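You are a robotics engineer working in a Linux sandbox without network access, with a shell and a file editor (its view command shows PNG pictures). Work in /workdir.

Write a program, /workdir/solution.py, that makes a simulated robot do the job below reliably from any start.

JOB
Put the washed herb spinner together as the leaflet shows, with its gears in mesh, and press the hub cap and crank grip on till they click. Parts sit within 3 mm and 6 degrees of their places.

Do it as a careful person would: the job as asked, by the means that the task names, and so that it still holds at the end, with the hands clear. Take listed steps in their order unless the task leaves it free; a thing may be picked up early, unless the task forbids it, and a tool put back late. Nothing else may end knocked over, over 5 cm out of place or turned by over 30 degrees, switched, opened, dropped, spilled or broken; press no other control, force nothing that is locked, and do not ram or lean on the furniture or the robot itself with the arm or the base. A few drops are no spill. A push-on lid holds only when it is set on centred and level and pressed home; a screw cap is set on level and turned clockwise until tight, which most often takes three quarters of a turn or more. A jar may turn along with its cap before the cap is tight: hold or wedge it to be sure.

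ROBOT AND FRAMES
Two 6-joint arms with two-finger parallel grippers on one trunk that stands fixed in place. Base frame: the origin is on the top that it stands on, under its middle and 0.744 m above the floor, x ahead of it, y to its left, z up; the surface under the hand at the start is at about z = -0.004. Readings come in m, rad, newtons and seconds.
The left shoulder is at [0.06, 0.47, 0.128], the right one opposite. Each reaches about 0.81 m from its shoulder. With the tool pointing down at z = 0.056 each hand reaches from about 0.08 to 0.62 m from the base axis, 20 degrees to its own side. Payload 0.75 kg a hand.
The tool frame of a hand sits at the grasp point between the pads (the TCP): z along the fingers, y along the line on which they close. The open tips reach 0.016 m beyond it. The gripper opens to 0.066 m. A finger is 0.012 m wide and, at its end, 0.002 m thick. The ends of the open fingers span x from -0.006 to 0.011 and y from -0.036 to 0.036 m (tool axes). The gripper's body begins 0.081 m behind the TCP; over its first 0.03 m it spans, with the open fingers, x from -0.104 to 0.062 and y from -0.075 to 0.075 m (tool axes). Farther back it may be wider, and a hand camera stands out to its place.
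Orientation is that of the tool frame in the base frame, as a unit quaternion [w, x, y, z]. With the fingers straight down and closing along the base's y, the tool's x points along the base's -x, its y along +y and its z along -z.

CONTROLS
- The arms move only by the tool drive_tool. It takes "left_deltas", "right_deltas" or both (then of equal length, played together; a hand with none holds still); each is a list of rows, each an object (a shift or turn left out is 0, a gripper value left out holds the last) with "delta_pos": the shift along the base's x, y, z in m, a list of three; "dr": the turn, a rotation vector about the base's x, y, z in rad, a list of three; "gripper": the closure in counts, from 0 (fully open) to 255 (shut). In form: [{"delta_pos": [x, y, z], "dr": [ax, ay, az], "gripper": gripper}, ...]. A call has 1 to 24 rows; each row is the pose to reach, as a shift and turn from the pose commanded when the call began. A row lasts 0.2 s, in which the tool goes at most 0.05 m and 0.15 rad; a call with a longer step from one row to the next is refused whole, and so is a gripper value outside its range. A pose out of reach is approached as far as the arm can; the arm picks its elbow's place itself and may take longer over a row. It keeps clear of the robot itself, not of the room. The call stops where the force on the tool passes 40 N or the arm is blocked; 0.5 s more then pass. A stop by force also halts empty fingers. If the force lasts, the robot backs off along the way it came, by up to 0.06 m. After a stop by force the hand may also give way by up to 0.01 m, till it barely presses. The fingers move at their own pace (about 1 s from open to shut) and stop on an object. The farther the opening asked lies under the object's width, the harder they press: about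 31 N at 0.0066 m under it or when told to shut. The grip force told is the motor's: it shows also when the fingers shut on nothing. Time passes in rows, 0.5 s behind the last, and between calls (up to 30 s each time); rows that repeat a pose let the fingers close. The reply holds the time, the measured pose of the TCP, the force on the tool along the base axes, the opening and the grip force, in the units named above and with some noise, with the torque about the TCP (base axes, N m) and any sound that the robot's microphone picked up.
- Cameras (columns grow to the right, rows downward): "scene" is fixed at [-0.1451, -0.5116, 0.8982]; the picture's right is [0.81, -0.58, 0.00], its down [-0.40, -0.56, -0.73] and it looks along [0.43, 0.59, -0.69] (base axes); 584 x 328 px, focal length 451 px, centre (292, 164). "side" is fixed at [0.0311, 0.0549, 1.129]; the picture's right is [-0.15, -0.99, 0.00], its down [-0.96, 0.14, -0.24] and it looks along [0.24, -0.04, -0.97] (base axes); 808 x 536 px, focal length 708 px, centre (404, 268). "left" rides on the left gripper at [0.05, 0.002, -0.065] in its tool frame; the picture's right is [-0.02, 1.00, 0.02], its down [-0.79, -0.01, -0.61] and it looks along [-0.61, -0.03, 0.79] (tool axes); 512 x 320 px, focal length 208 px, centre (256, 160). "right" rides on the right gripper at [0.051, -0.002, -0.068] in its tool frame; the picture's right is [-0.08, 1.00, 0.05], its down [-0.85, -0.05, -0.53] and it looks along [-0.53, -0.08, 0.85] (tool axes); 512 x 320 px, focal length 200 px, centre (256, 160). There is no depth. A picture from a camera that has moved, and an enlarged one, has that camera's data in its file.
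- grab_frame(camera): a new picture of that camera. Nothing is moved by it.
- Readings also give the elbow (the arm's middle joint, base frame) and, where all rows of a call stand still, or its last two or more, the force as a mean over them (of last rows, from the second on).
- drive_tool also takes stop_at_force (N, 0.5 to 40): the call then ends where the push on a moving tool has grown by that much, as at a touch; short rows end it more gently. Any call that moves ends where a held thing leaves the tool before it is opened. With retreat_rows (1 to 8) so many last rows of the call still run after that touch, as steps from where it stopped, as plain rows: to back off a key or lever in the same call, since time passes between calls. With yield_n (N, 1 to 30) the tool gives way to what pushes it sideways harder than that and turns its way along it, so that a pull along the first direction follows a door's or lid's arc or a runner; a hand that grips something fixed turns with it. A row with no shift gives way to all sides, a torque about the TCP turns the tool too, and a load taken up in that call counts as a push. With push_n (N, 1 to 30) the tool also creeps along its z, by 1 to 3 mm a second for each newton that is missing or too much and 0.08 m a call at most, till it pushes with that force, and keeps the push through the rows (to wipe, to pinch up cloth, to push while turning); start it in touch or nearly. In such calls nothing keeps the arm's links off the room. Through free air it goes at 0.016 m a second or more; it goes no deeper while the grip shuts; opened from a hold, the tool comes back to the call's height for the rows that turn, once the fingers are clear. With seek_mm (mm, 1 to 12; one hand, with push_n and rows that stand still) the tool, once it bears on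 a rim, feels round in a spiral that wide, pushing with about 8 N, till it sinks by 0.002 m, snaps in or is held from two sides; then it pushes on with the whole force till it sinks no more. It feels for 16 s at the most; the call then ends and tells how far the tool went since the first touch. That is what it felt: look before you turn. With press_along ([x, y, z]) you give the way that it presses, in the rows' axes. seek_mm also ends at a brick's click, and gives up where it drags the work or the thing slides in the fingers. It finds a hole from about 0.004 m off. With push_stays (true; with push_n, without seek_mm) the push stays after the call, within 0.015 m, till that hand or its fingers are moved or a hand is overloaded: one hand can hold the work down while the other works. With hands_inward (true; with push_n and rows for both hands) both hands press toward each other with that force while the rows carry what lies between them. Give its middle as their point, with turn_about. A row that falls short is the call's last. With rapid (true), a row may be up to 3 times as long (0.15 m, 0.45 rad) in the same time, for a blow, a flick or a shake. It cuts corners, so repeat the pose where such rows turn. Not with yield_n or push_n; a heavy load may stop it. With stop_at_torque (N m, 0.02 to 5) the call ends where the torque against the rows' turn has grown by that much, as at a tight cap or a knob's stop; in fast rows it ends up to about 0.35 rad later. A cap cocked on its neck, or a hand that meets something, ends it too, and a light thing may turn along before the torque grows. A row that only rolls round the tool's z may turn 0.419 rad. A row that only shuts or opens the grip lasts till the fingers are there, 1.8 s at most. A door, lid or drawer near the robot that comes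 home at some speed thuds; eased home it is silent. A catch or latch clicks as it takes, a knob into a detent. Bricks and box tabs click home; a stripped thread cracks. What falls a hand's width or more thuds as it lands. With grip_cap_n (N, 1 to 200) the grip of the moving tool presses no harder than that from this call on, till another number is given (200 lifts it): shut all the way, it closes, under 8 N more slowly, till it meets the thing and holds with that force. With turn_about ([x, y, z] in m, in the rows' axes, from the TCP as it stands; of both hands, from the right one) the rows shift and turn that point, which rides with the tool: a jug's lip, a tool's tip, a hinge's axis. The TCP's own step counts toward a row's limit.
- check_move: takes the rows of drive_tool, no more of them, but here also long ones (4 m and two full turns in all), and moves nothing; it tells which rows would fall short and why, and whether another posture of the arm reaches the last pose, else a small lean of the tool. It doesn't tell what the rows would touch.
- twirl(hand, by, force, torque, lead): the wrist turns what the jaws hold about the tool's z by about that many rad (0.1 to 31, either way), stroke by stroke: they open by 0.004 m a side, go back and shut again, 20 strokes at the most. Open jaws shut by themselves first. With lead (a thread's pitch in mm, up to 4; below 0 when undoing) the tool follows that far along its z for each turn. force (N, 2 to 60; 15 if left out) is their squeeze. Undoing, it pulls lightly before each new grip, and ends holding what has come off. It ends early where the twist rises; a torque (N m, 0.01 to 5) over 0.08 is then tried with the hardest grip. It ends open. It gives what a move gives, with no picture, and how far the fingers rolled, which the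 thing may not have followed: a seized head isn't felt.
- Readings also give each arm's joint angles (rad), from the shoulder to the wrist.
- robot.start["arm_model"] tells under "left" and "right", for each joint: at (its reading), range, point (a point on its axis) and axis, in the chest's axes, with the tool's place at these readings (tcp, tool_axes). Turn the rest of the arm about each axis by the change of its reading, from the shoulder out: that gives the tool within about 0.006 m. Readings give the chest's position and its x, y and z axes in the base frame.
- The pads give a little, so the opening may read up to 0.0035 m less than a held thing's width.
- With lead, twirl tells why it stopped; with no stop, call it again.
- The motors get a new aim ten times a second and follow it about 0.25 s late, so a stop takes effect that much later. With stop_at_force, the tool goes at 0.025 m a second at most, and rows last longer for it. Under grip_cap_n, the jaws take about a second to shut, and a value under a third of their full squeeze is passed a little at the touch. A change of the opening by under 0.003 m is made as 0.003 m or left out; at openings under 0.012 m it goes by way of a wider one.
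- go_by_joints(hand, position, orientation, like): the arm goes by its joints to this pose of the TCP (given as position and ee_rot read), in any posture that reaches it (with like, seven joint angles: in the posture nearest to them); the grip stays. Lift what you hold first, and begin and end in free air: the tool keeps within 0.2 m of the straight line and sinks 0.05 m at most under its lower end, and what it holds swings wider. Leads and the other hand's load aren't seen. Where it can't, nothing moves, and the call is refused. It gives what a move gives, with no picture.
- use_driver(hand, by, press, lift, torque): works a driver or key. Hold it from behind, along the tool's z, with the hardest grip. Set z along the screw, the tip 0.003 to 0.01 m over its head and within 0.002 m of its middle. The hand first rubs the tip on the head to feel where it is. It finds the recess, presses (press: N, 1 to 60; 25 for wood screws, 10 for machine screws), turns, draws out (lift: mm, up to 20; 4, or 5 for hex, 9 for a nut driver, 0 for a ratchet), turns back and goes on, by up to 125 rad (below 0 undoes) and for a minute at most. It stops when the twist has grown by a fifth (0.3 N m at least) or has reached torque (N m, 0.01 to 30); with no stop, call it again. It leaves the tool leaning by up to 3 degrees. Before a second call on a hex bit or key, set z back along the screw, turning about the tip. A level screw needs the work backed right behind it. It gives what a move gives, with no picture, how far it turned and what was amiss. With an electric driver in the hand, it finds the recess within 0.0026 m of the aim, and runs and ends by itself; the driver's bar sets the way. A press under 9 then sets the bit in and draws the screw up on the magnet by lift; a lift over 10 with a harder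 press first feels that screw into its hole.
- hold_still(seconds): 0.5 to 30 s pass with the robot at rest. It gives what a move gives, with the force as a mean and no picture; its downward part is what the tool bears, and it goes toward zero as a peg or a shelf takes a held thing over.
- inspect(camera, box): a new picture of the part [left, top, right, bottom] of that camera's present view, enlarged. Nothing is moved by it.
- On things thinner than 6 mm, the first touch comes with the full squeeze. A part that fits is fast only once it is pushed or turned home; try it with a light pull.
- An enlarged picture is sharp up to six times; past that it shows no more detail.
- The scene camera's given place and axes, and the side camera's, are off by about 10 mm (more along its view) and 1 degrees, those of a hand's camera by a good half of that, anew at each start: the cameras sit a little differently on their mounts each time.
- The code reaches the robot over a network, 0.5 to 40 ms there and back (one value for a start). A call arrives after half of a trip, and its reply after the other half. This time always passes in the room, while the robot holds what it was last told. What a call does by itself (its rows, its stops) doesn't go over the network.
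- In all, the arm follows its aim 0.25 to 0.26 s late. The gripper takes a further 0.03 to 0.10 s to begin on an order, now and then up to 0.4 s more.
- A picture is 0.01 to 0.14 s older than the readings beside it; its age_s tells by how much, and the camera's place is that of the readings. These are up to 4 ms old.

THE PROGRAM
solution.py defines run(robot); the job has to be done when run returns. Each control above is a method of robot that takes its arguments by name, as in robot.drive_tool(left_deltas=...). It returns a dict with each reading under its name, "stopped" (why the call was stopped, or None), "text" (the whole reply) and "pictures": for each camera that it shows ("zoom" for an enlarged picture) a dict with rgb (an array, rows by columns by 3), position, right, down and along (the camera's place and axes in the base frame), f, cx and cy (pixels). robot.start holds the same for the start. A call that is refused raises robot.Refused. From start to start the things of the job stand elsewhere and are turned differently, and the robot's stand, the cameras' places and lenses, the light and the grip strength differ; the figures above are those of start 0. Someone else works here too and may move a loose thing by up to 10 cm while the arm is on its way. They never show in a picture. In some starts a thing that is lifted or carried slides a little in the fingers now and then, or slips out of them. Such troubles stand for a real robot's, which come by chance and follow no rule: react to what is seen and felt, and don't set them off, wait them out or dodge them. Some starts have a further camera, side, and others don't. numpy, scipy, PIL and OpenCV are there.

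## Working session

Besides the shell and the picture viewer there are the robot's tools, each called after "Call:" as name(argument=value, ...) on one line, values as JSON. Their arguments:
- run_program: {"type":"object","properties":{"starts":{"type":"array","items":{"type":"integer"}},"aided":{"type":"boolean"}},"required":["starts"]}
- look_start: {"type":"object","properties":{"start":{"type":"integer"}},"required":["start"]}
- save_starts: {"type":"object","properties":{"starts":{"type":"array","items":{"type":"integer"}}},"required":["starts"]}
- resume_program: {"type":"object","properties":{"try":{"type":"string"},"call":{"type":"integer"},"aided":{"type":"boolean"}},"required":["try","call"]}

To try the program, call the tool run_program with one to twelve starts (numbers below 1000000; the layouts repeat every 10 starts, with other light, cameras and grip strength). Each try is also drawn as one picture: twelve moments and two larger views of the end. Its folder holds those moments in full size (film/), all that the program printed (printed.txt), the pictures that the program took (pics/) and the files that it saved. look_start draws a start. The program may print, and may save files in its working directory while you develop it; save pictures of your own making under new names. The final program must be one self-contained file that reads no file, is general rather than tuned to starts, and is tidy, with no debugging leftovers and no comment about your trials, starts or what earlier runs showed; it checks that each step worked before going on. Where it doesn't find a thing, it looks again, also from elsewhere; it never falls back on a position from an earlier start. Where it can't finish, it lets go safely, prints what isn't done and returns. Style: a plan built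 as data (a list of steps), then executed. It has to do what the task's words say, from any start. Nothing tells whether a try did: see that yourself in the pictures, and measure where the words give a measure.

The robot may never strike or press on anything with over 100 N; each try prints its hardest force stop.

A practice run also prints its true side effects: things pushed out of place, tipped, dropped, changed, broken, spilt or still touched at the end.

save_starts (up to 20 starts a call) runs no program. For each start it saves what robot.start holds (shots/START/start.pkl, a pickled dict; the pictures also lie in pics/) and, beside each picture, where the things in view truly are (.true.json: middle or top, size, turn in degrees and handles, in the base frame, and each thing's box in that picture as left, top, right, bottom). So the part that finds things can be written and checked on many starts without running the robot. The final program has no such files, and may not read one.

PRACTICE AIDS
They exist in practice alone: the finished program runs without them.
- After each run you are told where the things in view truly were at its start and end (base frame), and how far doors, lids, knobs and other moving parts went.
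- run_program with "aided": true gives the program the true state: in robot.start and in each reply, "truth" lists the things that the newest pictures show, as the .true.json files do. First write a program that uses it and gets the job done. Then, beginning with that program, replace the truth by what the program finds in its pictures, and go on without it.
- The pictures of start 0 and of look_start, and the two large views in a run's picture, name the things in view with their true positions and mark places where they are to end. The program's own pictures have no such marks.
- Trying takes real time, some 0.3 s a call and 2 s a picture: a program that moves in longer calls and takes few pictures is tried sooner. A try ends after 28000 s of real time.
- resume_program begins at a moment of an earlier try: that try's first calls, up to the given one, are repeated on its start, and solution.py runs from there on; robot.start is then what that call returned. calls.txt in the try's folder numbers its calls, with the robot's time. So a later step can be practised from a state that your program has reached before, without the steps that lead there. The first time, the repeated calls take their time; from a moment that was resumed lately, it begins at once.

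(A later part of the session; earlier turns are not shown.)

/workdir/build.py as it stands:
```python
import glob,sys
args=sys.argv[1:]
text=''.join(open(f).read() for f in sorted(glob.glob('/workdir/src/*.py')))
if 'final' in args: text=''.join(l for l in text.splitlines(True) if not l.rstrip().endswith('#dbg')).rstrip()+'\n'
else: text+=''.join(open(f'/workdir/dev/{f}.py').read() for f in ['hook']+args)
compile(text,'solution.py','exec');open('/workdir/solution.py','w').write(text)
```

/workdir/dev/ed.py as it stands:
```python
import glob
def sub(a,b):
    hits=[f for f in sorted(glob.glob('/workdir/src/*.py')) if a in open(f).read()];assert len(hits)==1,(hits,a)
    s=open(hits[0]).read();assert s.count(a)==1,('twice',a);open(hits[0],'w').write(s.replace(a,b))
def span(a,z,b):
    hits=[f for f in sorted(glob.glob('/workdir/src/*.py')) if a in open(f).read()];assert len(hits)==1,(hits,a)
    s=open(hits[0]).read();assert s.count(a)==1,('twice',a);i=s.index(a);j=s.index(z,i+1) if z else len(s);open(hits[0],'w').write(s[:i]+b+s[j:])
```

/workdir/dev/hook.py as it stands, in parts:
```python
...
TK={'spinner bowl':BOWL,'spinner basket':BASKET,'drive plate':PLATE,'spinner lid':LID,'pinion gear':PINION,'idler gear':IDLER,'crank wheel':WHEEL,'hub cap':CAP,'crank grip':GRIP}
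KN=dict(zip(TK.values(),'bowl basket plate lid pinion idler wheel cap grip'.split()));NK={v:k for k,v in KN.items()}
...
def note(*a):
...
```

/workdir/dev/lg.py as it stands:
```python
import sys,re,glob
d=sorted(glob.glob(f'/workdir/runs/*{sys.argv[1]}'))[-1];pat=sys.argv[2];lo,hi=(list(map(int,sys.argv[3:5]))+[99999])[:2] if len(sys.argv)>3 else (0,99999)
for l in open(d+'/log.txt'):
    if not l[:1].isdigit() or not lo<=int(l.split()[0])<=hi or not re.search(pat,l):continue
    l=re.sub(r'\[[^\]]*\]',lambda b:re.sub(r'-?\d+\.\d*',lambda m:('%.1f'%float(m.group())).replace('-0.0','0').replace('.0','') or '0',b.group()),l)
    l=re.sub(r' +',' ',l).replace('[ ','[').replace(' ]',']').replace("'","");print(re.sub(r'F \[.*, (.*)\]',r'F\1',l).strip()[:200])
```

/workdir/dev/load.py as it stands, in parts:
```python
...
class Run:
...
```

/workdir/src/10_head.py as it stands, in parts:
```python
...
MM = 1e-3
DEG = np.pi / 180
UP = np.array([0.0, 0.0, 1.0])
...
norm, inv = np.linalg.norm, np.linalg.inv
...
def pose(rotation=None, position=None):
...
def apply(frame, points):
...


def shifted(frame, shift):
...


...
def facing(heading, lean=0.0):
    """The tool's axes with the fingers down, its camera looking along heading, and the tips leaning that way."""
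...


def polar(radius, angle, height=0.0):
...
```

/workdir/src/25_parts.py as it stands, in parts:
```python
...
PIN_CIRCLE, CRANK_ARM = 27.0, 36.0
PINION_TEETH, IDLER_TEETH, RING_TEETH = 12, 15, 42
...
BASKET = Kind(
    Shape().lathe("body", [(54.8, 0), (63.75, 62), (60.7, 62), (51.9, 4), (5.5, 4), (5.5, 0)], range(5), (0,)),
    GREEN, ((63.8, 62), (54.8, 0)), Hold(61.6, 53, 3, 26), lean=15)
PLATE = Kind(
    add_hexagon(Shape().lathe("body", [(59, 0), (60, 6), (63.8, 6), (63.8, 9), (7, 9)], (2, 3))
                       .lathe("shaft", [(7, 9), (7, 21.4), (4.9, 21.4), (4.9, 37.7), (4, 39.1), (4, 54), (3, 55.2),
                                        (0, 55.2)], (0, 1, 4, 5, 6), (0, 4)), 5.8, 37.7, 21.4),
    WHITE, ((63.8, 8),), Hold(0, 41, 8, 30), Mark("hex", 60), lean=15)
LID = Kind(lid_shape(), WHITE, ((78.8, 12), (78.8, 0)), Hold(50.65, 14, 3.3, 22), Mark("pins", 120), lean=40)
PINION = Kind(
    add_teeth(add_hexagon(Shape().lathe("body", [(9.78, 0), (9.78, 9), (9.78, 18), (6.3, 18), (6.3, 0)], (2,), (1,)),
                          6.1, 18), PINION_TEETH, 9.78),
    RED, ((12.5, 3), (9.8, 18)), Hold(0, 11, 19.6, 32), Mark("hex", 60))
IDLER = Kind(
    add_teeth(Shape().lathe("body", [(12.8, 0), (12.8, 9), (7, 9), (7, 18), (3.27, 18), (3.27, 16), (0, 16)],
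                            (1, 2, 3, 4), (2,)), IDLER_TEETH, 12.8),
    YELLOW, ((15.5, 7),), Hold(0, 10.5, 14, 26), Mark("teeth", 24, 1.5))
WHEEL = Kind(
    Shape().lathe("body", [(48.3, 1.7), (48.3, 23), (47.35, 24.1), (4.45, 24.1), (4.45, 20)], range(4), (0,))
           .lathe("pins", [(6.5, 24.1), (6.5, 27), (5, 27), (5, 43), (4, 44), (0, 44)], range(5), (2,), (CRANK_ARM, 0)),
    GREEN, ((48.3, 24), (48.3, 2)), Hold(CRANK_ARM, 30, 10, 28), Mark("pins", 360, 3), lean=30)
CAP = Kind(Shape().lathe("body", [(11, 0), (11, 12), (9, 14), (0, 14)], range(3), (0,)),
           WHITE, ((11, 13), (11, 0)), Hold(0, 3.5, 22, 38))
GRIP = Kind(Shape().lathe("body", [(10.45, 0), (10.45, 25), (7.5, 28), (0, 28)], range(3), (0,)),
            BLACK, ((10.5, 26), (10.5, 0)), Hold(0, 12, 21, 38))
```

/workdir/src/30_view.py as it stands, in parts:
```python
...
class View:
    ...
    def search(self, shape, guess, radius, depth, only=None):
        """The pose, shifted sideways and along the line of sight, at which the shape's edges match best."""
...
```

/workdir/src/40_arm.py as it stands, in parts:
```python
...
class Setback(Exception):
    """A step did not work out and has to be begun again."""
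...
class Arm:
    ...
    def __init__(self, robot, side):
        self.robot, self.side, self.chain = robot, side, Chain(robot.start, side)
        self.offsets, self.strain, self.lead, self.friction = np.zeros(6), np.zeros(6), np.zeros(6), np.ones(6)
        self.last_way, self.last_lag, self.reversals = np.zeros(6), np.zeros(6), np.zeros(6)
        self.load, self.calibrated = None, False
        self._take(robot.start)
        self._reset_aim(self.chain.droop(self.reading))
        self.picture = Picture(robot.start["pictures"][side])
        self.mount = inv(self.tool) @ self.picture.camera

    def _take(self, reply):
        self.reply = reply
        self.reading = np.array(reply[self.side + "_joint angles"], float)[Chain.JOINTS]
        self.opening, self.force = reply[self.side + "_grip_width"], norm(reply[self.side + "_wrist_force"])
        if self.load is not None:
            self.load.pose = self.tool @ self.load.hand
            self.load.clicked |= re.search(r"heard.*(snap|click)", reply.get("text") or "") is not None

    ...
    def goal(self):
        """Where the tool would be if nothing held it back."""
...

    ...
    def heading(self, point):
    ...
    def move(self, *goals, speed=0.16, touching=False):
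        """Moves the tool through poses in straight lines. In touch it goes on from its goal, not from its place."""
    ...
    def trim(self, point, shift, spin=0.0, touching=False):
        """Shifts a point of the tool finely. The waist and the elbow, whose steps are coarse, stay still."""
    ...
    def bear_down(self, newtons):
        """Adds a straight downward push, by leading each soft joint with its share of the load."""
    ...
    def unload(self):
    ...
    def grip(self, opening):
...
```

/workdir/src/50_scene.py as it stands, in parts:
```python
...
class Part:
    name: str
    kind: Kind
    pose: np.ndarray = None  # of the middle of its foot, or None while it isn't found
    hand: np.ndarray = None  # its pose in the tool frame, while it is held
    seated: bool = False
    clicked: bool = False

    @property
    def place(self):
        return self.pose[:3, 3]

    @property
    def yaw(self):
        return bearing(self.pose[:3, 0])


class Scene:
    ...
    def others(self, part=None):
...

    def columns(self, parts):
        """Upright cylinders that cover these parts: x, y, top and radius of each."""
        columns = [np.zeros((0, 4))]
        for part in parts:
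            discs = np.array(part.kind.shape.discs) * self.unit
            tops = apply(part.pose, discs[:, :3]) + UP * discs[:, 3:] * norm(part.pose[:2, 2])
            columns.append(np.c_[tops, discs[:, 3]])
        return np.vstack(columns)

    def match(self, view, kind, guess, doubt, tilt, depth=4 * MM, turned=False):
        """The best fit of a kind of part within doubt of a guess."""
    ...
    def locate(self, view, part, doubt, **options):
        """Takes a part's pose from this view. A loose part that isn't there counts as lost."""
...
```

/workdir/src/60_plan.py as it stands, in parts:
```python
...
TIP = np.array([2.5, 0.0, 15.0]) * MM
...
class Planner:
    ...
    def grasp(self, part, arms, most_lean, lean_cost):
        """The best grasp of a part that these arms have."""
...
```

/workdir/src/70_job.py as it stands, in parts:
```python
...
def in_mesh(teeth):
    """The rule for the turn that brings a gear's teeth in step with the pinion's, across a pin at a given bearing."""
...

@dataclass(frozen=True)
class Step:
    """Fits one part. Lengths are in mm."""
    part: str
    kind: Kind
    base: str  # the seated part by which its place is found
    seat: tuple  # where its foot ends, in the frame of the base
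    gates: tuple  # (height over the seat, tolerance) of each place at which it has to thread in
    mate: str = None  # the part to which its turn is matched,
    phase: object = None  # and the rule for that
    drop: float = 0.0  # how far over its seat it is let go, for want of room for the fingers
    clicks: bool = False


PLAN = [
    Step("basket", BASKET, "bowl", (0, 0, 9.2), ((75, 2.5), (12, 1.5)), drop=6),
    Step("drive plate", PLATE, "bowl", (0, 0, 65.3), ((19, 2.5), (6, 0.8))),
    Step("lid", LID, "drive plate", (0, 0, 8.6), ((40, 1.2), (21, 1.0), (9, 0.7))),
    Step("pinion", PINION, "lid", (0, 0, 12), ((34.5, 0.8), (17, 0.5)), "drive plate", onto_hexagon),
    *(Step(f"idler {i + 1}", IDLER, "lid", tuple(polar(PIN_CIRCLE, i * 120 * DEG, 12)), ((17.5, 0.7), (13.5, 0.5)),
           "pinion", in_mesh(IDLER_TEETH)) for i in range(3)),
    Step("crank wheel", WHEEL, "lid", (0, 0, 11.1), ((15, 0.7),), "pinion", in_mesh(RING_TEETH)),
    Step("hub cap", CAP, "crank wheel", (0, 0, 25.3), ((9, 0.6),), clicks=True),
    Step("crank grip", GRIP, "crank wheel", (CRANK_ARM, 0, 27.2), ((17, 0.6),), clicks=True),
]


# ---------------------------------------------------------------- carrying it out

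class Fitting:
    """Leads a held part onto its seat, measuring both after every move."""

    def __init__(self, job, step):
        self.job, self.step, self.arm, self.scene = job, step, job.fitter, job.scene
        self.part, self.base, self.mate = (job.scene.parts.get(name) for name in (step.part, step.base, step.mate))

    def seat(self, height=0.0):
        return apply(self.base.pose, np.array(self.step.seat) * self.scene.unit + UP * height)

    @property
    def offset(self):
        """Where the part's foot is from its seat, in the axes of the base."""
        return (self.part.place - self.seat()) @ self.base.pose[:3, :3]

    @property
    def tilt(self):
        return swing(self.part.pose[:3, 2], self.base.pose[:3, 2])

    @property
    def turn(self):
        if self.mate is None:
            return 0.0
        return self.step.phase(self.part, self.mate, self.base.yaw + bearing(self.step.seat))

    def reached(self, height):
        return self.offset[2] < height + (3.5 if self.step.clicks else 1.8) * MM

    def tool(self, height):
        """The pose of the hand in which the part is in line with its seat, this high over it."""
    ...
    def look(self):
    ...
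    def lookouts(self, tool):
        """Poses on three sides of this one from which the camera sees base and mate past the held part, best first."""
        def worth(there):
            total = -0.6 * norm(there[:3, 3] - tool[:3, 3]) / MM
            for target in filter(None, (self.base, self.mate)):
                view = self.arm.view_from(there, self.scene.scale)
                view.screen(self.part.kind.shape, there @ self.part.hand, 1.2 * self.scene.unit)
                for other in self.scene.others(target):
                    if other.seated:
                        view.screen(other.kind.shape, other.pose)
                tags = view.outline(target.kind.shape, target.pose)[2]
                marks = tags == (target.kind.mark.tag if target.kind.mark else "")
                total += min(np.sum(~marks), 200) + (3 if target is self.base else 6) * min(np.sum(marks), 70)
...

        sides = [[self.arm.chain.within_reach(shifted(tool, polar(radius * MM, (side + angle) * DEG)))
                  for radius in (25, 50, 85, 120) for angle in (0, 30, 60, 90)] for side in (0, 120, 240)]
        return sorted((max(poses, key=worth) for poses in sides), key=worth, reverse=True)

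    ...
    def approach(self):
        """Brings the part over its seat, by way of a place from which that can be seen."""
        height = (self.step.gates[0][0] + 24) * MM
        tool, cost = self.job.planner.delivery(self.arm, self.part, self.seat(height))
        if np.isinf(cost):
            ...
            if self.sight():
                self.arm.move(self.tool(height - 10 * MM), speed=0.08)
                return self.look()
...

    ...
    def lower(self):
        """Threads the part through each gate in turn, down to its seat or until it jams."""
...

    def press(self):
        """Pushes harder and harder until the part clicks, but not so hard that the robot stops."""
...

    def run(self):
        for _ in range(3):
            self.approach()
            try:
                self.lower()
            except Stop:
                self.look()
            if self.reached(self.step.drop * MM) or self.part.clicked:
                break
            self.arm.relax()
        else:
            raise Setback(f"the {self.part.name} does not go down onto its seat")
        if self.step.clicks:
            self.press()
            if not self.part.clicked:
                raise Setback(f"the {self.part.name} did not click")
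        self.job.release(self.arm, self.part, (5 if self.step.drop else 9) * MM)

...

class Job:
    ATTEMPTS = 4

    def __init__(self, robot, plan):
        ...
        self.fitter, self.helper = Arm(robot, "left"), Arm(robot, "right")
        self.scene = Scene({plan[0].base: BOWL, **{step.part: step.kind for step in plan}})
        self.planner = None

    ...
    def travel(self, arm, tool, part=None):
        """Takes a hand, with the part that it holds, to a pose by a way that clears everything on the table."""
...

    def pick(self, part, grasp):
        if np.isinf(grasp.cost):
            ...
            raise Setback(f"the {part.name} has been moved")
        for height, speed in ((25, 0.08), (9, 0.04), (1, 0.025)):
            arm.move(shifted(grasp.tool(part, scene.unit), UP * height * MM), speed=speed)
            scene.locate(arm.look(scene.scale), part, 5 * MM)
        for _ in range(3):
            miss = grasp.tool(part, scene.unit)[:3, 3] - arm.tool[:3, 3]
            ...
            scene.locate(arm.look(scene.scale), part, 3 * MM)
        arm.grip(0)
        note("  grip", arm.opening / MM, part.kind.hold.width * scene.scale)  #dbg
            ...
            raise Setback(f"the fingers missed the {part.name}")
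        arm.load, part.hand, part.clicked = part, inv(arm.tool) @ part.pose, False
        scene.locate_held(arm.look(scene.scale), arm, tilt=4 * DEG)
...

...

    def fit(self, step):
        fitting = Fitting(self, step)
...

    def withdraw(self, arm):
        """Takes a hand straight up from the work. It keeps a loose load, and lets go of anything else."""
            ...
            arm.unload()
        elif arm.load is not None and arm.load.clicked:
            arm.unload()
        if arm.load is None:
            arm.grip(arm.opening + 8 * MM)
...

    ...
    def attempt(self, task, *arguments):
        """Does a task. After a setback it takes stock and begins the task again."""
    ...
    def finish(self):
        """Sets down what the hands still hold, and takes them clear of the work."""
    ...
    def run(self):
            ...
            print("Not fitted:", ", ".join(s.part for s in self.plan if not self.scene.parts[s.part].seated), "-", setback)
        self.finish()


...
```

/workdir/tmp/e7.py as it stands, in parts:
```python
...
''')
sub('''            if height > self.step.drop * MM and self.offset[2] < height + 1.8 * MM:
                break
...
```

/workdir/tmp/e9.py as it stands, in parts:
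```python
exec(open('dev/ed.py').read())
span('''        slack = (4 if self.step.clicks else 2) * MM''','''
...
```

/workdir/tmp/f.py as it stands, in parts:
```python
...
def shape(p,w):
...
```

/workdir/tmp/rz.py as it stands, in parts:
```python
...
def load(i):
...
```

```bash
cd /workdir && cat dev/sh.py dev/load.py; ls runs/021_start44/pics | awk -F_ '$1>=262 && $1<=310' | grep png | tr '\n' ' '; cat tmp/mont.py
```

```text
exec(open('/workdir/dev/load.py').read())
ims=[];Rs={}
for a in sys.argv[1:]:
    if 'start' in a: R=Run(a);continue
    n,*r=a.split(':');n=int(n)
    I=R.img(n) if not r else R.show(n,r[0] or None,int(r[1]) if len(r)>1 else -1)
    I=cv2.resize(I,(512,round(512*I.shape[0]/I.shape[1])),interpolation=cv2.INTER_AREA);cv2.putText(I,a,(3,14),0,0.5,(0,255,255));ims.append(I)
mont(ims,3 if len(ims)!=4 else 2,k=float(os.environ.get('K',0.8)))
import glob,pickle,sys,time
for _f in sorted(glob.glob('/workdir/src/*.py')): exec(compile(open(_f).read(),_f,'exec'))
exec(open('/workdir/dev/hook.py').read())
SHAPES={n:k.shape for n,k in NK.items()}
def gam(I,g=0.65): return (255*(np.clip(I,0,255)/255.)**g).astype(np.uint8)
def mont(ims,cols,out='/workdir/tmp/a.png',k=1):
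    h=max(i.shape[0] for i in ims);w=max(i.shape[1] for i in ims)
    M=np.zeros((h*-(-len(ims)//cols),w*cols,3),np.uint8)
    for j,i in enumerate(ims): M[j//cols*h:j//cols*h+i.shape[0],j%cols*w:j%cols*w+i.shape[1]]=i
    if k!=1:M=cv2.resize(M,None,fx=k,fy=k,interpolation=cv2.INTER_AREA)
    cv2.imwrite(out,M[...,::-1])
def over(v,items,i=-1):
    P=v.pictures[i];I=np.ascontiguousarray(gam(P.rgb))
    for S,T in items:
        for u,w in P.project(v.local(v.outline(S,T)[0])): 
            if abs(u)<3000 and abs(w)<3000: cv2.circle(I,(int(round(u)),int(round(w))),1,(255,0,255),-1)
    return I
import json,os
class Run:
    def __init__(s,name):
        s.d=sorted(glob.glob(f'/workdir/runs/*{name}'))[-1]
        fs=sorted((f for f in glob.glob(s.d+'/pics/*.png') if not os.path.basename(f).startswith('000')),key=lambda f:int(os.path.basename(f).split('_')[0]))
        ns=[int(l.split()[0]) for l in open(s.d+'/calls.txt') if l[:1].isdigit() and ('grab_frame' in l or 'inspect' in l)]
        s.files=dict(zip(ns[len(ns)-len(fs):],fs));s.views=[];s.arm=[];s.truth=[]
        with open(s.d+'/views.pkl','rb') as f:
            while True:
                try:x=pickle.load(f);(s.views if 'pics' in x else s.truth if 'truth' in x else s.arm).append(x)
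                except EOFError:break
    def data(s,n):
        f=s.files[n];j=json.load(open(f[:-3]+'json'));j['rgb']=cv2.imread(f)[...,::-1];return j
    def img(s,n): return gam(cv2.imread(s.files[n])[...,::-1])
    def view(s,x):
        ps=[Picture(s.data(int(str(p).split('_')[0]))) for p in x['pics']];v=View(ps[0],x['camera'],x['scale']);v.pictures=ps
        v.screens=[(SHAPES[k] if isinstance(k,str) else Fingers(2*(k or 0)*MM),b,c) for k,b,c in x['screens']];return v
    def show(s,n,kind=None,i=-1):
        x=[x for x in s.views if x['n']<=n and (kind is None or x['items'][0][0]==kind)][-1];return over(s.view(x),[(SHAPES[k],T) for k,T in x['items']],i)
266_left.png 267_zoom.png 268_zoom.png 272_left.png 273_zoom.png 275_left.png 276_zoom.png 278_left.png 279_zoom.png 281_left.png 282_zoom.png 284_left.png 285_zoom.png 288_left.png 289_zoom.png 291_left.png 292_zoom.png 294_left.png 295_zoom.png 297_left.png 298_zoom.png 299_zoom.png 308_left.png import sys
from PIL import Image
out=sys.argv[1]; cols=int(sys.argv[2]); fs=sys.argv[3:]
ims=[Image.open(f).convert('RGB') for f in fs]
w=max(i.size[0] for i in ims); h=max(i.size[1] for i in ims)
M=Image.new('RGB',(w*cols,h*((len(ims)+cols-1)//cols)))
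for j,im in enumerate(ims): M.paste(im,((j%cols)*w,(j//cols)*h))
M.save(out)
```

```bash
cd /workdir && sed -n 262,292p runs/021_start44/calls.txt | cut -c1-40 | grep -v drive | tr '\n' ';'; python dev/sh.py 021_start44 265 268 271 276 279 282
```

```text
262 168.6 s inspect;264 172.6 s grab_frame;265 172.7 s inspect;267 174.8 s grab_frame;268 174.9 s inspect;270 176.9 s grab_frame;271 176.9 s inspect;272 177.2 s inspect;280 186.8 s grab_frame;282 189.0 s grab_frame;284 191.3 s grab_frame;286 195.1 s grab_frame;288 197.1 s grab_frame;290 198.8 s grab_frame;292 201.3 s grab_frame;Traceback (most recent call last):
  File "/workdir/dev/sh.py", line 6, in <module>
    I=R.img(n) if not r else R.show(n,r[0] or None,int(r[1]) if len(r)>1 else -1)
      ~~~~~^^^
  File "<string>", line 31, in img
KeyError: 276
```

```bash
cd /workdir && python dev/sh.py 021_start44 264 267 270 280 286 288
```

```text
(no output)
```

View /workdir/tmp/a.png

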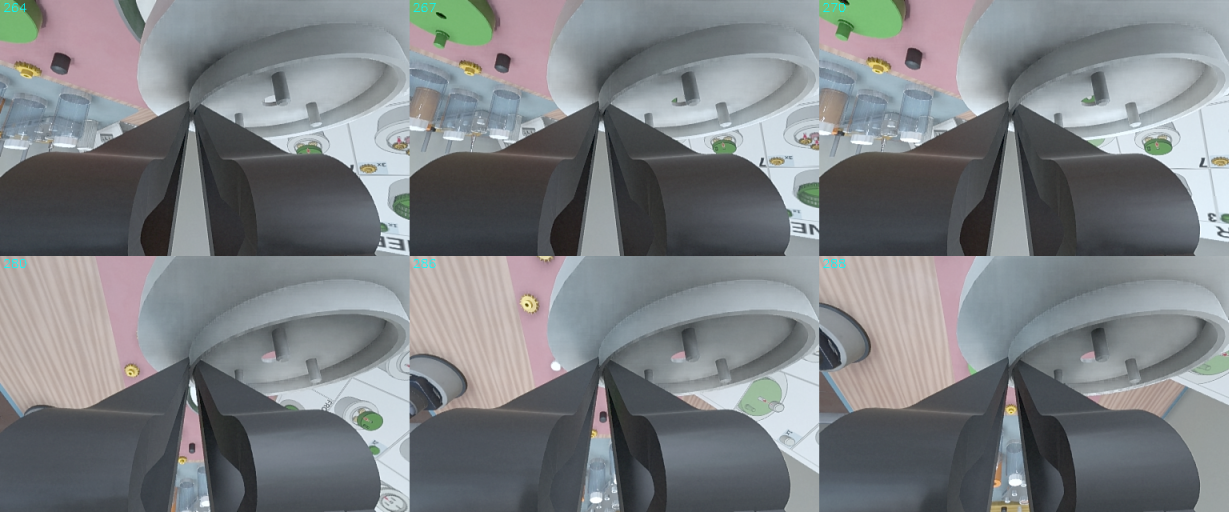

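```bash
cd /workdir && python dev/lg.py 021_start43 'ERR|bear|TEXT|SETBACK' 730 760 | cut -c1-150; echo; python dev/lg.py 021_start43 'bear|TEXT|SETBACK|grip ' 760 870 | cut -c1-150; echo;  python dev/lg.py 021_start54 'ERR|PEEK|WRIG|see (lid|pinion)' 735 790 | cut -c1-150
```

```text
732 ERR hub cap [-0.1 -0.4 11.6] tilt [-0.2 -0.2] turn 0.0 up -0.01
737 ERR hub cap [-0.2 0 5.1] tilt [-0.7 -0.8] turn 0.0 up 1.55
741 ERR hub cap [0.2 0.4 0.7] tilt [0.1 0.1] turn 0.0 up 2.01
745 ERR hub cap [0.2 0.5 0.6] tilt [0.1 0.1] turn 0.0 up 4.51
746 bear 4 miss [1.3 -1.2 8.3] F13.7
747 bear 4 miss [2.8 -2.4 12] F18.9
748 bear 4 miss [3.8 -3.2 15.7] F19.1
749 bear 4 miss [5.3 -4 17.8] F21
750 bear 4 miss [6.3 -4.8 18.4] F22.2
751 bear 4 miss [7 -5.6 21.1] F28
752 bear 4 miss [8.3 -6.6 24.7] F28.5
753 bear 4 miss [9.7 -7.6 28.3] F34.3
754 bear 2 miss [10.4 -8.2 30] F34
755 bear 2 miss [11.6 -8.1 31.8] F37.2
757 bear -36 miss [-0.3 1 -0.6] F-3.1
757 SETBACK the hub cap did not click

799 grip 19.8 21.2
841 bear 4 miss [1.4 -1.4 8.9] F14.9
842 bear 4 miss [2.7 -2.4 12.7] F19.4
843 bear 4 miss [4.4 -3.7 16.4] F19.9
844 bear 4 miss [5.8 -4.7 17.7] F21.2
845 TEXT None heard: snap
845 bear 4 miss [6.7 -5.4 18] F22.9
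846 bear -20 miss [0.1 -0.3 0.3] F-3.1
853 PICK crank grip left -60.0 0.0 1 0.02 [215.7 143.7 -1.4]
857 see crank grip 0.74 154 d [-0.8 -0.1 0.8 -0.1 -0.1 0] z -0.64 tilt [-0.1 0.1] yaw 0.0
860 see crank grip 0.59 154 d [-0.3 0.5 0 0 0.1 0] z -0.61 tilt [0 0.2] yaw 0.0
863 see crank grip 0.61 154 d [0.4 -0.8 0.6 -0.2 0 0] z 0.02 tilt [0 0.3] yaw 0.0
866 see crank grip 0.67 154 d [-0.2 0.4 -0.3 0.1 0.1 0] z -0.31 tilt [0 0.2] yaw 0.0
867 grip 19.2 20.23
869 see crank grip 0.68 132 d [-0.2 -0.3 -0.1 0 0 0] z -0.43 tilt [0 0.2] yaw -0.0

738 see lid 0.13 102 d [4 -6.3 -0.1 0 0 0] z 64.93 tilt [0.1 0] yaw 36.1
739 see lid 0.2 42 d [14.7 -10.8 0.1 0 0 0] z 65.16 tilt [0.1 0] yaw 36.1
739 ERR crank wheel [11.6 0.4 32.8] tilt [-0.4 0.2] turn -0.08 up 3.56
743 see lid 0.14 42 d [-0.3 -0.3 0 0 0 0] z 65.04 tilt [0.1 0] yaw 36.1
743 ERR crank wheel [-2.2 1.8 20.5] tilt [-5.5 -4.6] turn 0.28 up -2.96
747 see lid 0.14 40 d [5.2 0.2 0 0 0 0] z 65.01 tilt [0.1 0] yaw 36.1
747 see lid 0.18 41 d [5.4 -9 0 0 0 0] z 64.99 tilt [0.1 0] yaw 36.1
747 ERR crank wheel [-1.2 -0.2 17.7] tilt [-0.1 -0.6] turn 0.37 up -0.83
751 see lid 0.12 56 d [1.4 -0.3 0 0 0 0] z 65.01 tilt [0.1 0] yaw 36.1
751 see lid 0.19 45 d [9.8 -18.8 0.2 0 0 0] z 65.23 tilt [0.1 0] yaw 36.1
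751 ERR crank wheel [-0.4 -1 17.9] tilt [0.1 -0.5] turn 0.38 up 0.35
755 see lid 0.21 43 d [5.8 -6.2 -0.1 0 0 0] z 64.95 tilt [0.1 0] yaw 36.1
755 see lid 0.2 45 d [7.7 -12.5 0.1 0 0 0] z 65.15 tilt [0.1 0] yaw 36.1
755 ERR crank wheel [-0.5 -1.2 17.6] tilt [0.2 -0.6] turn -0.01 up 1.22
759 see lid 0.17 56 d [3.4 -3.2 0 0 0 0] z 65.02 tilt [0.1 0] yaw 36.1
759 see lid 0.26 45 d [6.6 -7.5 -0.2 0 0 0] z 64.86 tilt [0.1 0] yaw 36.1
759 ERR crank wheel [0.5 0.5 17.3] tilt [-0.2 -0.7] turn -0.29 up -0.39
763 see lid 0.17 60 d [4.5 -3.6 0 0 0 0] z 65.02 tilt [0.1 0] yaw 36.1
763 see lid 0.23 49 d [12.8 -20.3 0.2 0 0 0] z 65.26 tilt [0.1 0] yaw 36.1
763 ERR crank wheel [0.8 -1.5 16.4] tilt [-0.2 -1.6] turn 0.9 up 6.37
764 WRIGGLE
768 see lid 0.15 89 d [-2.1 5.3 0 0 0 0] z 65.03 tilt [0.1 0] yaw 36.1
768 see lid 0.15 89 d [-2.1 5.3 0 0 0 0] z 65.03 tilt [0.1 0] yaw 36.1
768 ERR crank wheel [1.1 -2.8 17.6] tilt [-2 -3.7] turn -3.54 up 6.69
772 see lid 0.19 86 d [5 -3 0 0 0 0] z 65.04 tilt [0.1 0] yaw 36.1
772 see lid 0.19 86 d [5 -3 0 0 0 0] z 65.04 tilt [0.1 0] yaw 36.1
772 ERR crank wheel [2.5 -5.5 17.2] tilt [-2.7 -5.3] turn -1.1 up 6.55
777 see lid 0.13 515 d [-5.1 -26.6 0.6 0 -0.1 0] z 65.66 tilt [0 0.1] yaw 36.1
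778 see lid 0.14 521 d [-3.2 -30 0.7 -0.1 -0.1 0] z 65.76 tilt [0 0.1] yaw 36.1
778 PEEK [107 51.7 31.9] False
782 see lid 0.15 360 {pins: 0.22} d [2.5 -14.4 0 0 0.1 0] z 65.06 tilt [0.1 0] yaw 36.1
783 see lid 0.18 308 {pins: 0.24} d [11.2 -31.2 -0.1 0.1 0 0] z 64.95 tilt [0.1 0] yaw 36.1
783 PEEK [-120.5 12.9 38.5] False
787 see lid 0.17 212 {pins: 0.03} d [32.3 -3.2 0.1 0 0 0] z 65.08 tilt [0.1 0] yaw 36.1
788 see lid 0.16 228 {pins: 0.07} d [35.9 -9.6 0 0 0 0] z 65.03 tilt [0.1 0] yaw 36.1
788 PEEK [-76.9 -35.4 40.4] False
```

```bash
cd /workdir && python dev/lg.py 021_start58 'ERR|PEEK|WRIG|trim|PICK|grip ' 630 746 | cut -c1-120
```

```text
631 trim [1.1 -1 4.7] 0.0 miss [-0.2 -0.4 0.6]
634 grip 8.8 10.25
643 PEEK [54.6 -107.8 37.7] True
647 ERR crank wheel [-2.3 -1.5 30] tilt [-0.6 0.1] turn 0.46 up 0.7
650 ERR crank wheel [-0.3 0.4 21.7] tilt [0.1 0.1] turn -0.61 up 1.05
651 trim [0.3 0.1 -3.8] -0.61 miss [0.1 -0.2 2.9]
653 ERR crank wheel [-0.4 -0.3 20.7] tilt [0.2 0.2] turn -0.28 up 2.85
654 trim [0 0.3 -2.8] -0.28 miss [-0.5 0.2 -2.4]
657 ERR crank wheel [0.7 0.1 15.4] tilt [-0.4 -0.1] turn 0.23 up -2.41
658 trim [-0.2 -0.5 2.5] 0.23 miss [-0.3 1.2 -2.8]
661 ERR crank wheel [1.5 1.3 15.3] tilt [-0.7 -0.3] turn 0.27 up -2.79
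662 trim [0.5 -1.9 2.6] 0.27 miss [-0.3 -0.3 0]
665 ERR crank wheel [-0.4 0.3 17.9] tilt [0.1 -0.1] turn 0.12 up 0.01
666 trim [0 -0.1 -7] 0.0 miss [0.6 -1 1.8]
669 ERR crank wheel [-0.7 -0.9 12.6] tilt [-0.1 -0.5] turn 0.08 up 1.76
673 ERR crank wheel [0.4 -1.5 9.8] tilt [-1.5 1] turn -0.58 up 5.03
674 WRIGGLE
677 ERR crank wheel [1.6 -0.2 6.2] tilt [-2.1 0.8] turn -1.17 up 0.97
678 trim [0 -0.1 -6.2] 0.0 miss [-0.2 -0.6 3.9]
680 ERR crank wheel [1 -1 3.7] tilt [-1.9 0.6] turn -1.24 up 3.88
683 ERR crank wheel [0.5 -1.3 2.8] tilt [-1.7 0.6] turn -1.48 up 6.88
688 PEEK [51.4 -106.6 40.8] True
692 ERR crank wheel [5.8 -4.5 26.9] tilt [-0.3 0.2] turn -0.58 up -2.27
695 ERR crank wheel [1.2 -2.9 22.1] tilt [-0.1 1] turn 0.45 up 0.95
696 trim [-3.1 0.1 -4.2] 0.45 miss [1.1 0.9 2]
698 ERR crank wheel [1.5 -1.2 20.4] tilt [-0.5 0.6] turn 0.22 up 2.03
699 trim [-1.7 -0.8 -2.5] 0.22 miss [0.1 -0.4 2.2]
701 ERR crank wheel [-0.3 -1.4 20.8] tilt [-1.3 0.8] turn 1.61 up 2.19
702 trim [-0.8 0.6 -2.9] 1.61 miss [-0.2 0.2 2.1]
704 ERR crank wheel [-0.4 -1.2 20.5] tilt [-2.2 0.7] turn 1.8 up 2.11
705 trim [-0.6 0.6 -2.6] 1.8 miss [0.2 -0.2 3.2]
707 ERR crank wheel [-0.6 -1.3 21.2] tilt [-2.5 -0.1] turn 1.3 up 3.18
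708 trim [-0.6 0.7 -3.3] 1.3 miss [0.5 -0.4 2.5]
710 ERR crank wheel [-0.6 -1.4 20.3] tilt [-3 -1] turn 0.98 up 2.46
713 ERR crank wheel [-1.4 -1.7 20.7] tilt [-1.1 0.1] turn 1.31 up 0.53
714 trim [-0.9 1.9 -2.8] 1.31 miss [0.4 -1.2 1.7]
716 ERR crank wheel [-1.6 -2 19.8] tilt [-1.4 -0.2] turn 1.23 up 1.74
717 trim [-1.1 2.3 -1.9] 1.23 miss [0.5 -1.2 1.8]
719 ERR crank wheel [-1.6 -2.1 19.9] tilt [-1.4 -0.3] turn 1.11 up 1.76
720 trim [-1.2 2.3 -2] 1.11 miss [0.4 -1.1 1.8]
722 ERR crank wheel [-1.7 -1.9 19.8] tilt [-1.3 -0.5] turn 1.02 up 1.79
723 trim [-1 2.3 -1.9] 1.02 miss [0.6 -1.2 1.9]
726 ERR crank wheel [-1.7 -2.1 19.9] tilt [-1.1 -0.7] turn 1.14 up 1.86
727 trim [-1.2 2.4 -2] 1.14 miss [0.3 -1.2 1.8]
730 ERR crank wheel [-1.9 -2.1 19.8] tilt [-0.9 -1] turn 1.35 up 1.77
731 trim [-1 2.6 -1.9] 1.35 miss [0.4 -0.6 1.4]
734 ERR crank wheel [-1.7 -1.9 19.2] tilt [-0.5 -1.6] turn 1.52 up 1.44
735 trim [-0.9 2.3 -1.3] 1.52 miss [0.1 -0.1 -0.1]
738 ERR crank wheel [-2.1 -1.8 17.8] tilt [-0.5 -2.8] turn 3.79 up -0.09
739 trim [-0.7 2.7 0] 3.79 miss [-1 0.5 -0.2]
742 ERR crank wheel [-2.3 -1.5 17.7] tilt [-0.5 -3.7] turn -3.58 up -0.25
743 trim [-0.3 2.7 0] -3.58 miss [-1.1 -0.4 0.7]
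746 ERR crank wheel [-1.7 0.8 18] tilt [-0.6 -3.5] turn 0.25 up 0.7
```

```bash
cd /workdir && cat > dev/tr.py <<'EOF'
# truth changes: python dev/tr.py RUN_startN [lo hi] [name]
exec(open('/workdir/dev/load.py').read())
R=Run(sys.argv[1]);lo,hi=(int(sys.argv[2]),int(sys.argv[3])) if len(sys.argv)>3 else (0,9999);names=sys.argv[4:]
last={}
for x in R.truth:
    for t in x['truth']:
        k=KN[TK[t['name']]]
        if names and k not in names: continue
        v=np.r_[t['centre'][:2],t['foot_top_z']]/MM
        old=last.setdefault(k,[])
        if not any(np.abs(v-o).max()<1.5 for o in old[-(6 if k=='idler' else 1):]):
            old.append(v)
            if lo<=x['n']<=hi: print(x['n'],k,v.round(0),t['yaw'],t.get('tilt'))
EOF
python dev/tr.py 021_start54 0 9999 bowl; python dev/lg.py 021_start54 'PEEK|SETBACK|PICK|SET DOWN' 700 900 | cut -c1-120; python dev/tr.py 021_start58 660 900 bowl lid plate idler pinion;  python dev/lg.py 021_start58 'see (lid|pinion)' 680 700 | cut -c1-150; python dev/lg.py 021_start58 'snap|PEEK|SETBACK|PICK|SET DOWN|CHECK' 660 900 | cut -c1-120
```

```text
1 bowl [408. 157.  -6.  71.] -84.0 0
16 bowl [350. 177.  -6.  71.] -84.0 0
19 bowl [343. 180.  -6.  71.] -84.0 0
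341 bowl [343. 178.  -6.  72.] -84.0 0
735 bowl [330. 147.  -6.  71.] -85.0 0
740 bowl [321. 136.  -6.  71.] -84.0 0
707 PICK crank wheel left -45.0 15.0 1 1.56 [283.9 -45.2 -5.7]
733 PEEK [109.2 50.1 37.9] True
778 PEEK [107 51.7 31.9] False
783 PEEK [-120.5 12.9 38.5] False
788 PEEK [-76.9 -35.4 40.4] False
788 SETBACK the seat of the crank wheel cant be made out
810 SET DOWN crank wheel [379.5 287.7 37.5] -30.06
826 PICK crank wheel left 0.0 0.0 1 0.14 [384.5 316.8 -4.8]
849 PEEK [69.4 -50.4 40.8] True
882 PICK hub cap right 75.0 30.0 1 0.56 [255.8 40.3 -6.7]
675 idler [372. 134.  84. 102.] -113.0 0
675 idler [411. 160.  84. 102.] -113.0 0
690 bowl [354. 141.  -4.  80.] -76.0 0
690 plate [352. 141.  61. 121.] -105.0 1
690 lid [353. 141.  71.  99.] -53.0 0
690 pinion [352. 141.  84. 103.] -164.0 1
690 idler [369. 119.  84. 102.] -61.0 0
690 idler [326. 137.  84. 102.] -108.0 0
690 idler [364. 166.  84. 102.] -110.0 0
693 bowl [351. 141.  -4.  80.] -76.0 0
693 plate [349. 141.  61. 120.] -105.0 1
693 lid [350. 141.  71.  99.] -54.0 0
693 pinion [349. 141.  84. 103.] -164.0 1
693 idler [366. 119.  84. 102.] -61.0 0
693 idler [323. 137.  84. 102.] -108.0 0
693 idler [361. 165.  84. 102.] -110.0 0
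696 bowl [349. 141.  -4.  80.] -76.0 0
696 plate [347. 141.  61. 120.] -105.0 1
696 lid [348. 141.  71.  99.] -54.0 0
696 idler [321. 137.  84. 102.] -108.0 0
699 pinion [347. 141.  84. 103.] -164.0 1
699 idler [364. 119.  84. 102.] -61.0 0
699 idler [359. 166.  84. 102.] -110.0 0
735 idler [319. 138.  84. 102.] -106.0 0
743 bowl [346. 143.  -4.  80.] -76.0 0
743 plate [344. 143.  61. 120.] -106.0 1
743 lid [345. 143.  71.  99.] -54.0 0
743 pinion [344. 144.  84. 103.] -165.0 1
743 idler [361. 121.  84. 102.] -62.0 0
743 idler [317. 140.  84. 102.] -107.0 0
743 idler [356. 168.  84. 102.] -111.0 0
752 bowl [339. 149.  -4.  80.] -75.0 0
752 plate [338. 149.  62. 118.] -105.0 0
752 lid [338. 149.  71.  99.] -53.0 0
752 pinion [338. 149.  84. 102.] -163.0 0
752 idler [354. 127.  84. 102.] -63.0 0
752 idler [310. 146.  84. 102.] -106.0 0
752 idler [349. 174.  84. 102.] -110.0 0
680 see lid 0.56 48 d [-0.5 -0.1 0 0 0 0] z 69.47 tilt [-0.3 0.4] yaw 63.9
683 see lid 0.52 52 d [0.5 0.3 0 0 0 0] z 69.51 tilt [-0.3 0.4] yaw 63.9
688 see lid 0.65 451 d [-0.4 0.2 -0.2 0 0.1 0] z 69.33 tilt [-0.2 0.5] yaw 63.9
689 see pinion 0.77 66 {hex: 0.72, teeth: 0.28} d [-0.4 0.3 0.1 0 0.1 -0.6] z 81.87 tilt [-0.3 0.6] yaw -45.9
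674 snap scene
688 PEEK [51.4 -106.6 40.8] True
746 SETBACK the crank wheel does not come in line with its seat
747 snap scene
764 SET DOWN crank wheel [440.3 284.1 39.1] -30.46
779 PICK crank wheel left 0.0 0.0 1 0.12 [443.4 318.2 -4.7]
811 PEEK [69.4 -46.2 38.6] True
847 CHECK crank wheel [0.3 -0.7 -0.1] tilt [0 -0.1]
847 PICK hub cap left -75.0 30.0 1 0.57 [268.8 -150 -6.4]
872 SET DOWN hub cap [178.1 23.3 16] -59.97
883 PICK hub cap left -75.0 0.0 1 0.0 [179.6 13.4 -3.3]
```

```bash
cd /workdir && cat > tmp/q.py <<'EOF'
import glob,re,numpy as np,collections
rest=collections.defaultdict(list);chk=collections.defaultdict(list);bad=[]
for d in sorted(glob.glob('runs/01[78]_*')+glob.glob('runs/02[01]_*')):
    L=open(d+'/log.txt').read().split('\n');last=None;sees=[];streak=0
    for l in L:
        m=re.match(r"(\d+) +see (.*?) (0\.\d+) (\d+) ",l)
        if m: sees.append((m[2],float(m[3]),int(m[4])))
        m=re.match(r"(\d+) +ERR (.*?) \[([^\]]*)\]",l)
        if m:
            last=(m[2],float(m[3].split()[2]));b=[s for s in sees if s[0]!=m[2]]
            if b and max(s[1] for s in b)<0.36:
                streak+=1;bad.append((d[-11:],m[1],m[2],b[0],streak))
            elif b: streak=0
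        if re.match(r"\d+ +(ERR|PEEK|CHECK|PICK|grip)",l): sees=[]
        if re.match(r"\d+ +bear 4",l) and last: rest[last[0]].append(last[1]);last=None
        m=re.match(r"(\d+) CHECK (.*?) \[([^\]]*)\] tilt \[([^\]]*)\]",l)
        if m: chk[m[2].rstrip('123 ')].append(np.r_[np.array(m[3].split(),float),np.hypot(*np.array(m[4].split(),float))])
for k,v in rest.items(): print(k,np.sort(v).round(1).tolist())
for k,v in chk.items(): v=np.array(v);print(k,len(v),'aside',np.percentile(np.hypot(v[:,0],v[:,1]),[50,100]).round(1),'z',np.percentile(v[:,2],[0,50,100]).round(1),'tilt',np.percentile(v[:,3],[50,100]).round(1))
c=collections.defaultdict(list)
for b in bad: c[b[0],b[2]].append((b[1],b[3][1],b[3][2]))
for k,v in c.items():
    if k[0][:3] in('020','021'): print(k,len(v),v[:5])
EOF
python tmp/q.py
```

```text
hub cap [0.6, 0.7, 0.8, 0.9, 1.0, 1.0, 1.0, 1.0, 1.0, 1.1, 1.1, 1.1, 1.1, 1.2, 1.2, 1.2, 1.2, 1.3, 1.3, 1.3, 1.4, 1.4, 1.9, 2.0]
crank grip [-1.1, -0.2, 0.2, 0.4, 0.7, 0.8, 0.8, 0.9, 0.9, 1.0, 1.0, 1.0, 1.0, 1.0, 1.1, 1.1, 1.1, 1.1, 1.2, 1.3, 1.4]
basket 28 aside [0.6 0.8] z [-0.   0.1  0.3] tilt [0.1 0.3]
drive plate 28 aside [0.8 1.6] z [-0.2  0.   0.4] tilt [0.2 0.5]
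lid 24 aside [0.6 1.3] z [-2.8 -0.1  1. ] tilt [0.1 0.8]
pinion 22 aside [0.7 1.2] z [-0.2 -0.   0.1] tilt [0.2 0.4]
idler 67 aside [0.5 2.5] z [-0.3 -0.   0.6] tilt [0.2 0.3]
crank wheel 22 aside [0.6 1.1] z [-1. -0.  1.] tilt [0.1 1.5]
hub cap 22 aside [0.3 1. ] z [-0.7  0.2  0.9] tilt [0.2 1.4]
crank grip 20 aside [0.4 2. ] z [-1.8 -0.   0.4] tilt [0.3 2.3]
('020_start42', 'lid') 1 [('248', 0.28, 37)]
('020_start43', 'lid') 1 [('280', 0.14, 28)]
('020_start44', 'drive plate') 1 [('225', 0.26, 42)]
('020_start50', 'lid') 1 [('415', 0.19, 26)]
('021_start54', 'lid') 1 [('316', 0.16, 48)]
('021_start54', 'crank wheel') 8 [('743', 0.14, 42), ('747', 0.14, 40), ('751', 0.12, 56), ('755', 0.21, 43), ('759', 0.17, 56)]
('021_start55', 'lid') 1 [('293', 0.16, 39)]
('021_start58', 'lid') 1 [('277', 0.14, 43)]
('021_start58', 'crank wheel') 6 [('726', 0.1, 20), ('730', 0.11, 20), ('734', 0.15, 20), ('738', 0.17, 31), ('742', 0.14, 42)]
('021_start59', 'lid') 3 [('298', 0.24, 23), ('302', 0.21, 47), ('339', 0.15, 101)]
```

```bash
cd /workdir && cp -r src tmp/src_c5a && cat > tmp/e10.py <<'EOF'
exec(open('dev/ed.py').read())
# --- plan
span('''@dataclass(frozen=True)
class Step:''','''    part: str
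    kind''','''@dataclass(frozen=True)
class Place:
    """Sets a part on its seat. Lengths are in mm."""
''')
sub('''    clicks: bool = False

''','''

@dataclass(frozen=True)
class Press:
    """Presses a part on, from where it rests loosely, until it clicks."""
    part: str

''')
span('PLAN = [','# ---------------------------------------------------------------- carrying','''PLAN = [
    Place("basket", BASKET, "bowl", (0, 0, 9.2), ((75, 2.5), (12, 1.5)), drop=6),
    Place("drive plate", PLATE, "bowl", (0, 0, 65.3), ((19, 2.5), (6, 0.8))),
    Place("lid", LID, "drive plate", (0, 0, 8.6), ((40, 1.2), (21, 1.0), (9, 0.7))),
    Place("pinion", PINION, "lid", (0, 0, 12), ((34.5, 0.8), (17, 0.5)), "drive plate", onto_hexagon),
    *(Place(f"idler {i + 1}", IDLER, "lid", tuple(polar(PIN_CIRCLE, i * 120 * DEG, 12)), ((17.5, 0.7), (13.5, 0.5)),
            "pinion", in_mesh(IDLER_TEETH)) for i in range(3)),
    Place("crank wheel", WHEEL, "lid", (0, 0, 11.1), ((15, 0.7),), "pinion", in_mesh(RING_TEETH)),
    Place("hub cap", CAP, "crank wheel", (0, 0, 26.4), ((8, 0.6),)),
    Press("hub cap"),
    Place("crank grip", GRIP, "crank wheel", (CRANK_ARM, 0, 28.2), ((16, 0.6),)),
    Press("crank grip"),
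]


''')
sub('(3.5 if self.step.clicks else 1.8) * MM','1.8 * MM')
span('''    def press(self):''','''    def run(self):
        for _ in range(3)''','')
sub(' or self.part.clicked:',':')
span('''        if self.step.clicks:
            self.press()''','''        self.job.release''','')
span('''        if self.step.clicks:
            part.seated''','''

class Job''','''        part.seated = (norm(self.offset[:2]) < 2.8 * MM and -5 * MM < self.offset[2] < 2 * MM
                       and norm(self.tilt) < (1.8 if part.kind.large else 5) * DEG)
''')
sub('''    clicked: bool = False
''','')
sub('self.load, self.calibrated = None, False','self.load, self.clicks, self.calibrated = None, 0, False')
sub('''            self.load.clicked |= re.search(r"heard.*(snap|click)", reply.get("text") or "") is not None''',
    '''        self.clicks += re.search(r"heard.*(snap|click)", reply.get("text") or "") is not None''')
sub('arm.load, part.hand, part.clicked = part, inv(arm.tool) @ part.pose, False','arm.load, arm.clicks, part.hand = part, 0, inv(arm.tool) @ part.pose')
sub('''        elif arm.load is not None and arm.load.clicked:
            arm.unload()
''','')
sub('''    def fit(self, step):''','''    def place(self, step):''')
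sub('''    def withdraw(self, arm):''','''    def press(self, step):
        """Sets the shut fingertips on the top of a part, and pushes harder and harder until it clicks."""
        arm, scene, part = self.fitter, self.scene, self.scene.parts[step.part]
        axes = facing(arm.heading(part.place))

        def over_top(height):
            return pose(axes, part.place + UP * (part.kind.height * scene.unit + height) - axes @ TIP)

        if not arm.clicks:
            self.travel(arm, over_top(20 * MM))
            scene.locate(arm.look(scene.scale), part, 5 * MM, tilt=0.1 * DEG)
            arm.grip(4 * MM)
            arm.move(over_top(3 * MM), speed=0.03)
            self.home_in(arm, part, lambda: over_top(3 * MM), tilt=0.1 * DEG)
            arm.trim(apply(arm.tool, TIP), -UP * 7 * MM, touching=True)
            pushed = 0
            with suppress(Stop):
                while not arm.clicks and pushed < 48 and arm.held_up > 0.4 * MM * (pushed - 6):
                    arm.bear_down(3)
                    pushed += 3
                arm.bear_down(-pushed)
            self.withdraw(arm)
        if not arm.clicks:
            raise Setback(f"the {part.name} did not click")

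    def withdraw(self, arm):''')
span('''        for _ in range(3):
            miss = grasp.tool''','''        arm.grip(0)''','''        self.home_in(arm, part, lambda: grasp.tool(part, scene.unit))
''')
sub('''    def pick(self, part, grasp):''','''    def home_in(self, arm, part, goal, **options):
        """Looks at a part and trims the hand's place, till it is at the goal that goes with the part's pose."""
        for count in range(4):
            self.scene.locate(arm.look(self.scene.scale), part, 4 * MM, **options)
            miss = goal()[:3, 3] - arm.tool[:3, 3]
            if norm(miss) < 1.3 * MM or count == 3:
                return
            arm.trim(arm.tool[:3, 3], miss)

    def pick(self, part, grasp):''')
sub('''        for height, speed in ((25, 0.08), (9, 0.04), (1, 0.025)):
            arm.move(shifted(grasp.tool(part, scene.unit), UP * height * MM), speed=speed)
            scene.locate(arm.look(scene.scale), part, 5 * MM)
''','''        for height, speed in ((25, 0.08), (9, 0.04)):
            arm.move(shifted(grasp.tool(part, scene.unit), UP * height * MM), speed=speed)
            scene.locate(arm.look(scene.scale), part, 5 * MM)
        arm.move(shifted(grasp.tool(part, scene.unit), UP * MM), speed=0.025)
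''')
sub('''    @property
    def large(self):''','''    @property
    def height(self):
        return max(disc[2] for disc in self.shape.discs)

    @property
    def large(self):''')
sub('''{step.part: step.kind for step in plan}})''','''{step.part: step.kind for step in plan if isinstance(step, Place)}})''')
span('''    def run(self):
        try:''','''        self.finish()''','''    def run(self):
        steps, actions = list(self.plan), {Place: self.place, Press: self.press}
        try:
            for task in (self.clear_hands, self.find_bowl, self.find_parts, self.calibrate_helper, self.bring_bowl):
                self.attempt(task)
            while steps:
                self.attempt(actions[type(steps[0])], steps[0])
                steps.pop(0)
            note("ALL DONE")  #dbg
        except Setback as setback:
            print("Not done:", ", ".join(f"{type(step).__name__.lower()} {step.part}" for step in steps), "-", setback)
''')
# --- approach
sub('''        height = (self.step.gates[0][0] + 24) * MM
''','''        height = self.scene.stack_top - self.seat()[2] + 20 * MM
''')
sub('''self.arm.move(self.tool(height - 10 * MM), speed=0.08)''','''self.arm.move(self.tool(height), self.tool((self.step.gates[0][0] + 13) * MM), speed=0.08)''')
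sub('''    def columns(self, parts):''','''    @property
    def stack(self):
        """The seated parts, from the bottom up."""
        return [part for part in self.others() if part.seated]

    @property
    def stack_top(self):
        return self.columns(self.stack)[:, 2].max()

    def columns(self, parts):''')
sub('''            total = -0.6 * norm(there[:3, 3] - tool[:3, 3]) / MM
''','''            total = -0.6 * norm(there[:3, 3] - tool[:3, 3]) / MM
            if (there @ self.part.hand)[0, 3] + self.part.kind.radius * MM > self.job.planner.back + 30 * MM:
                return -np.inf
''')
sub('for radius in (25, 50, 85, 120)','for radius in (25, 50, 85, 120, 160, 200)')
sub('''        return sorted((max(poses, key=worth) for poses in sides), key=worth, reverse=True)''',
'''        best = sorted((max(poses, key=worth) for poses in sides), key=worth, reverse=True)
        note("LOOKOUTS", [(round(norm(b[:3, 3] - tool[:3, 3]) / MM), worth(b).__round__(0)) for b in best])  #dbg
        return [there for there in best if np.isfinite(worth(there))]''')
EOF
python tmp/e10.py && python build.py && cat tmp/p.py | head -30
```

```text
exec(open('dev/load.py').read())
L=pickle.load(open('tmp/layouts.pkl','rb'))
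class Rb: start=pickle.load(open('shots/0/start.pkl','rb'))
t0=time.time()
for s in range(10):
    j=Job(Rb,PLAN);sc=j.scene;T=[t for t in L[s] if t['name'] in TK];sc.table=T[0]['foot_top_z'][0];sc.scale=[t for t in T if TK[t['name']] is BOWL][0]['size'][0]/0.1485
    for t in T: next(p for p in sc.parts.values() if p.kind is TK[t['name']] and p.pose is None).pose=tpose(t)
    P=j.planner=Planner(sc);out=[]
    f=lambda g:f"{g.arm.side[0]}{g.heading/DEG:.0f}/{g.lean/DEG:.0f}:{g.cost:.1f}"
    for st in PLAN:
        p=sc.parts[st.part];g=P.grasp(p,[j.fitter],p.kind.lean,3.0);o=KN[p.kind][:3]+' '+f(g)
        if g.cost>5+3*p.kind.large:
            h=P.grasp(p,[j.fitter,j.helper],40,1.0);p.hand=inv(h.tool(p,sc.unit))@p.pose;h.arm.opening=0.02;t=P.free_spot(h.arm,p,j.fitter);p.pose=t@p.hand
            g=P.grasp(p,[j.fitter],p.kind.lean,3.0);o+=f'>>{f(h)}@{p.place[:2]}{f(g)}'
        p.hand=inv(g.tool(p,sc.unit))@p.pose;F=Fitting(j,st);j.fitter.opening=0.02;t,c=P.delivery(j.fitter,p,F.seat((st.gates[0][0]+24)*MM));o+=f' d{c:.1f}'*bool(c>0.8);p.pose=pose((t@p.hand)[:3,:3],F.seat());out.append(o)
    print(s,' | '.join(out))
print(time.time()-t0)
```

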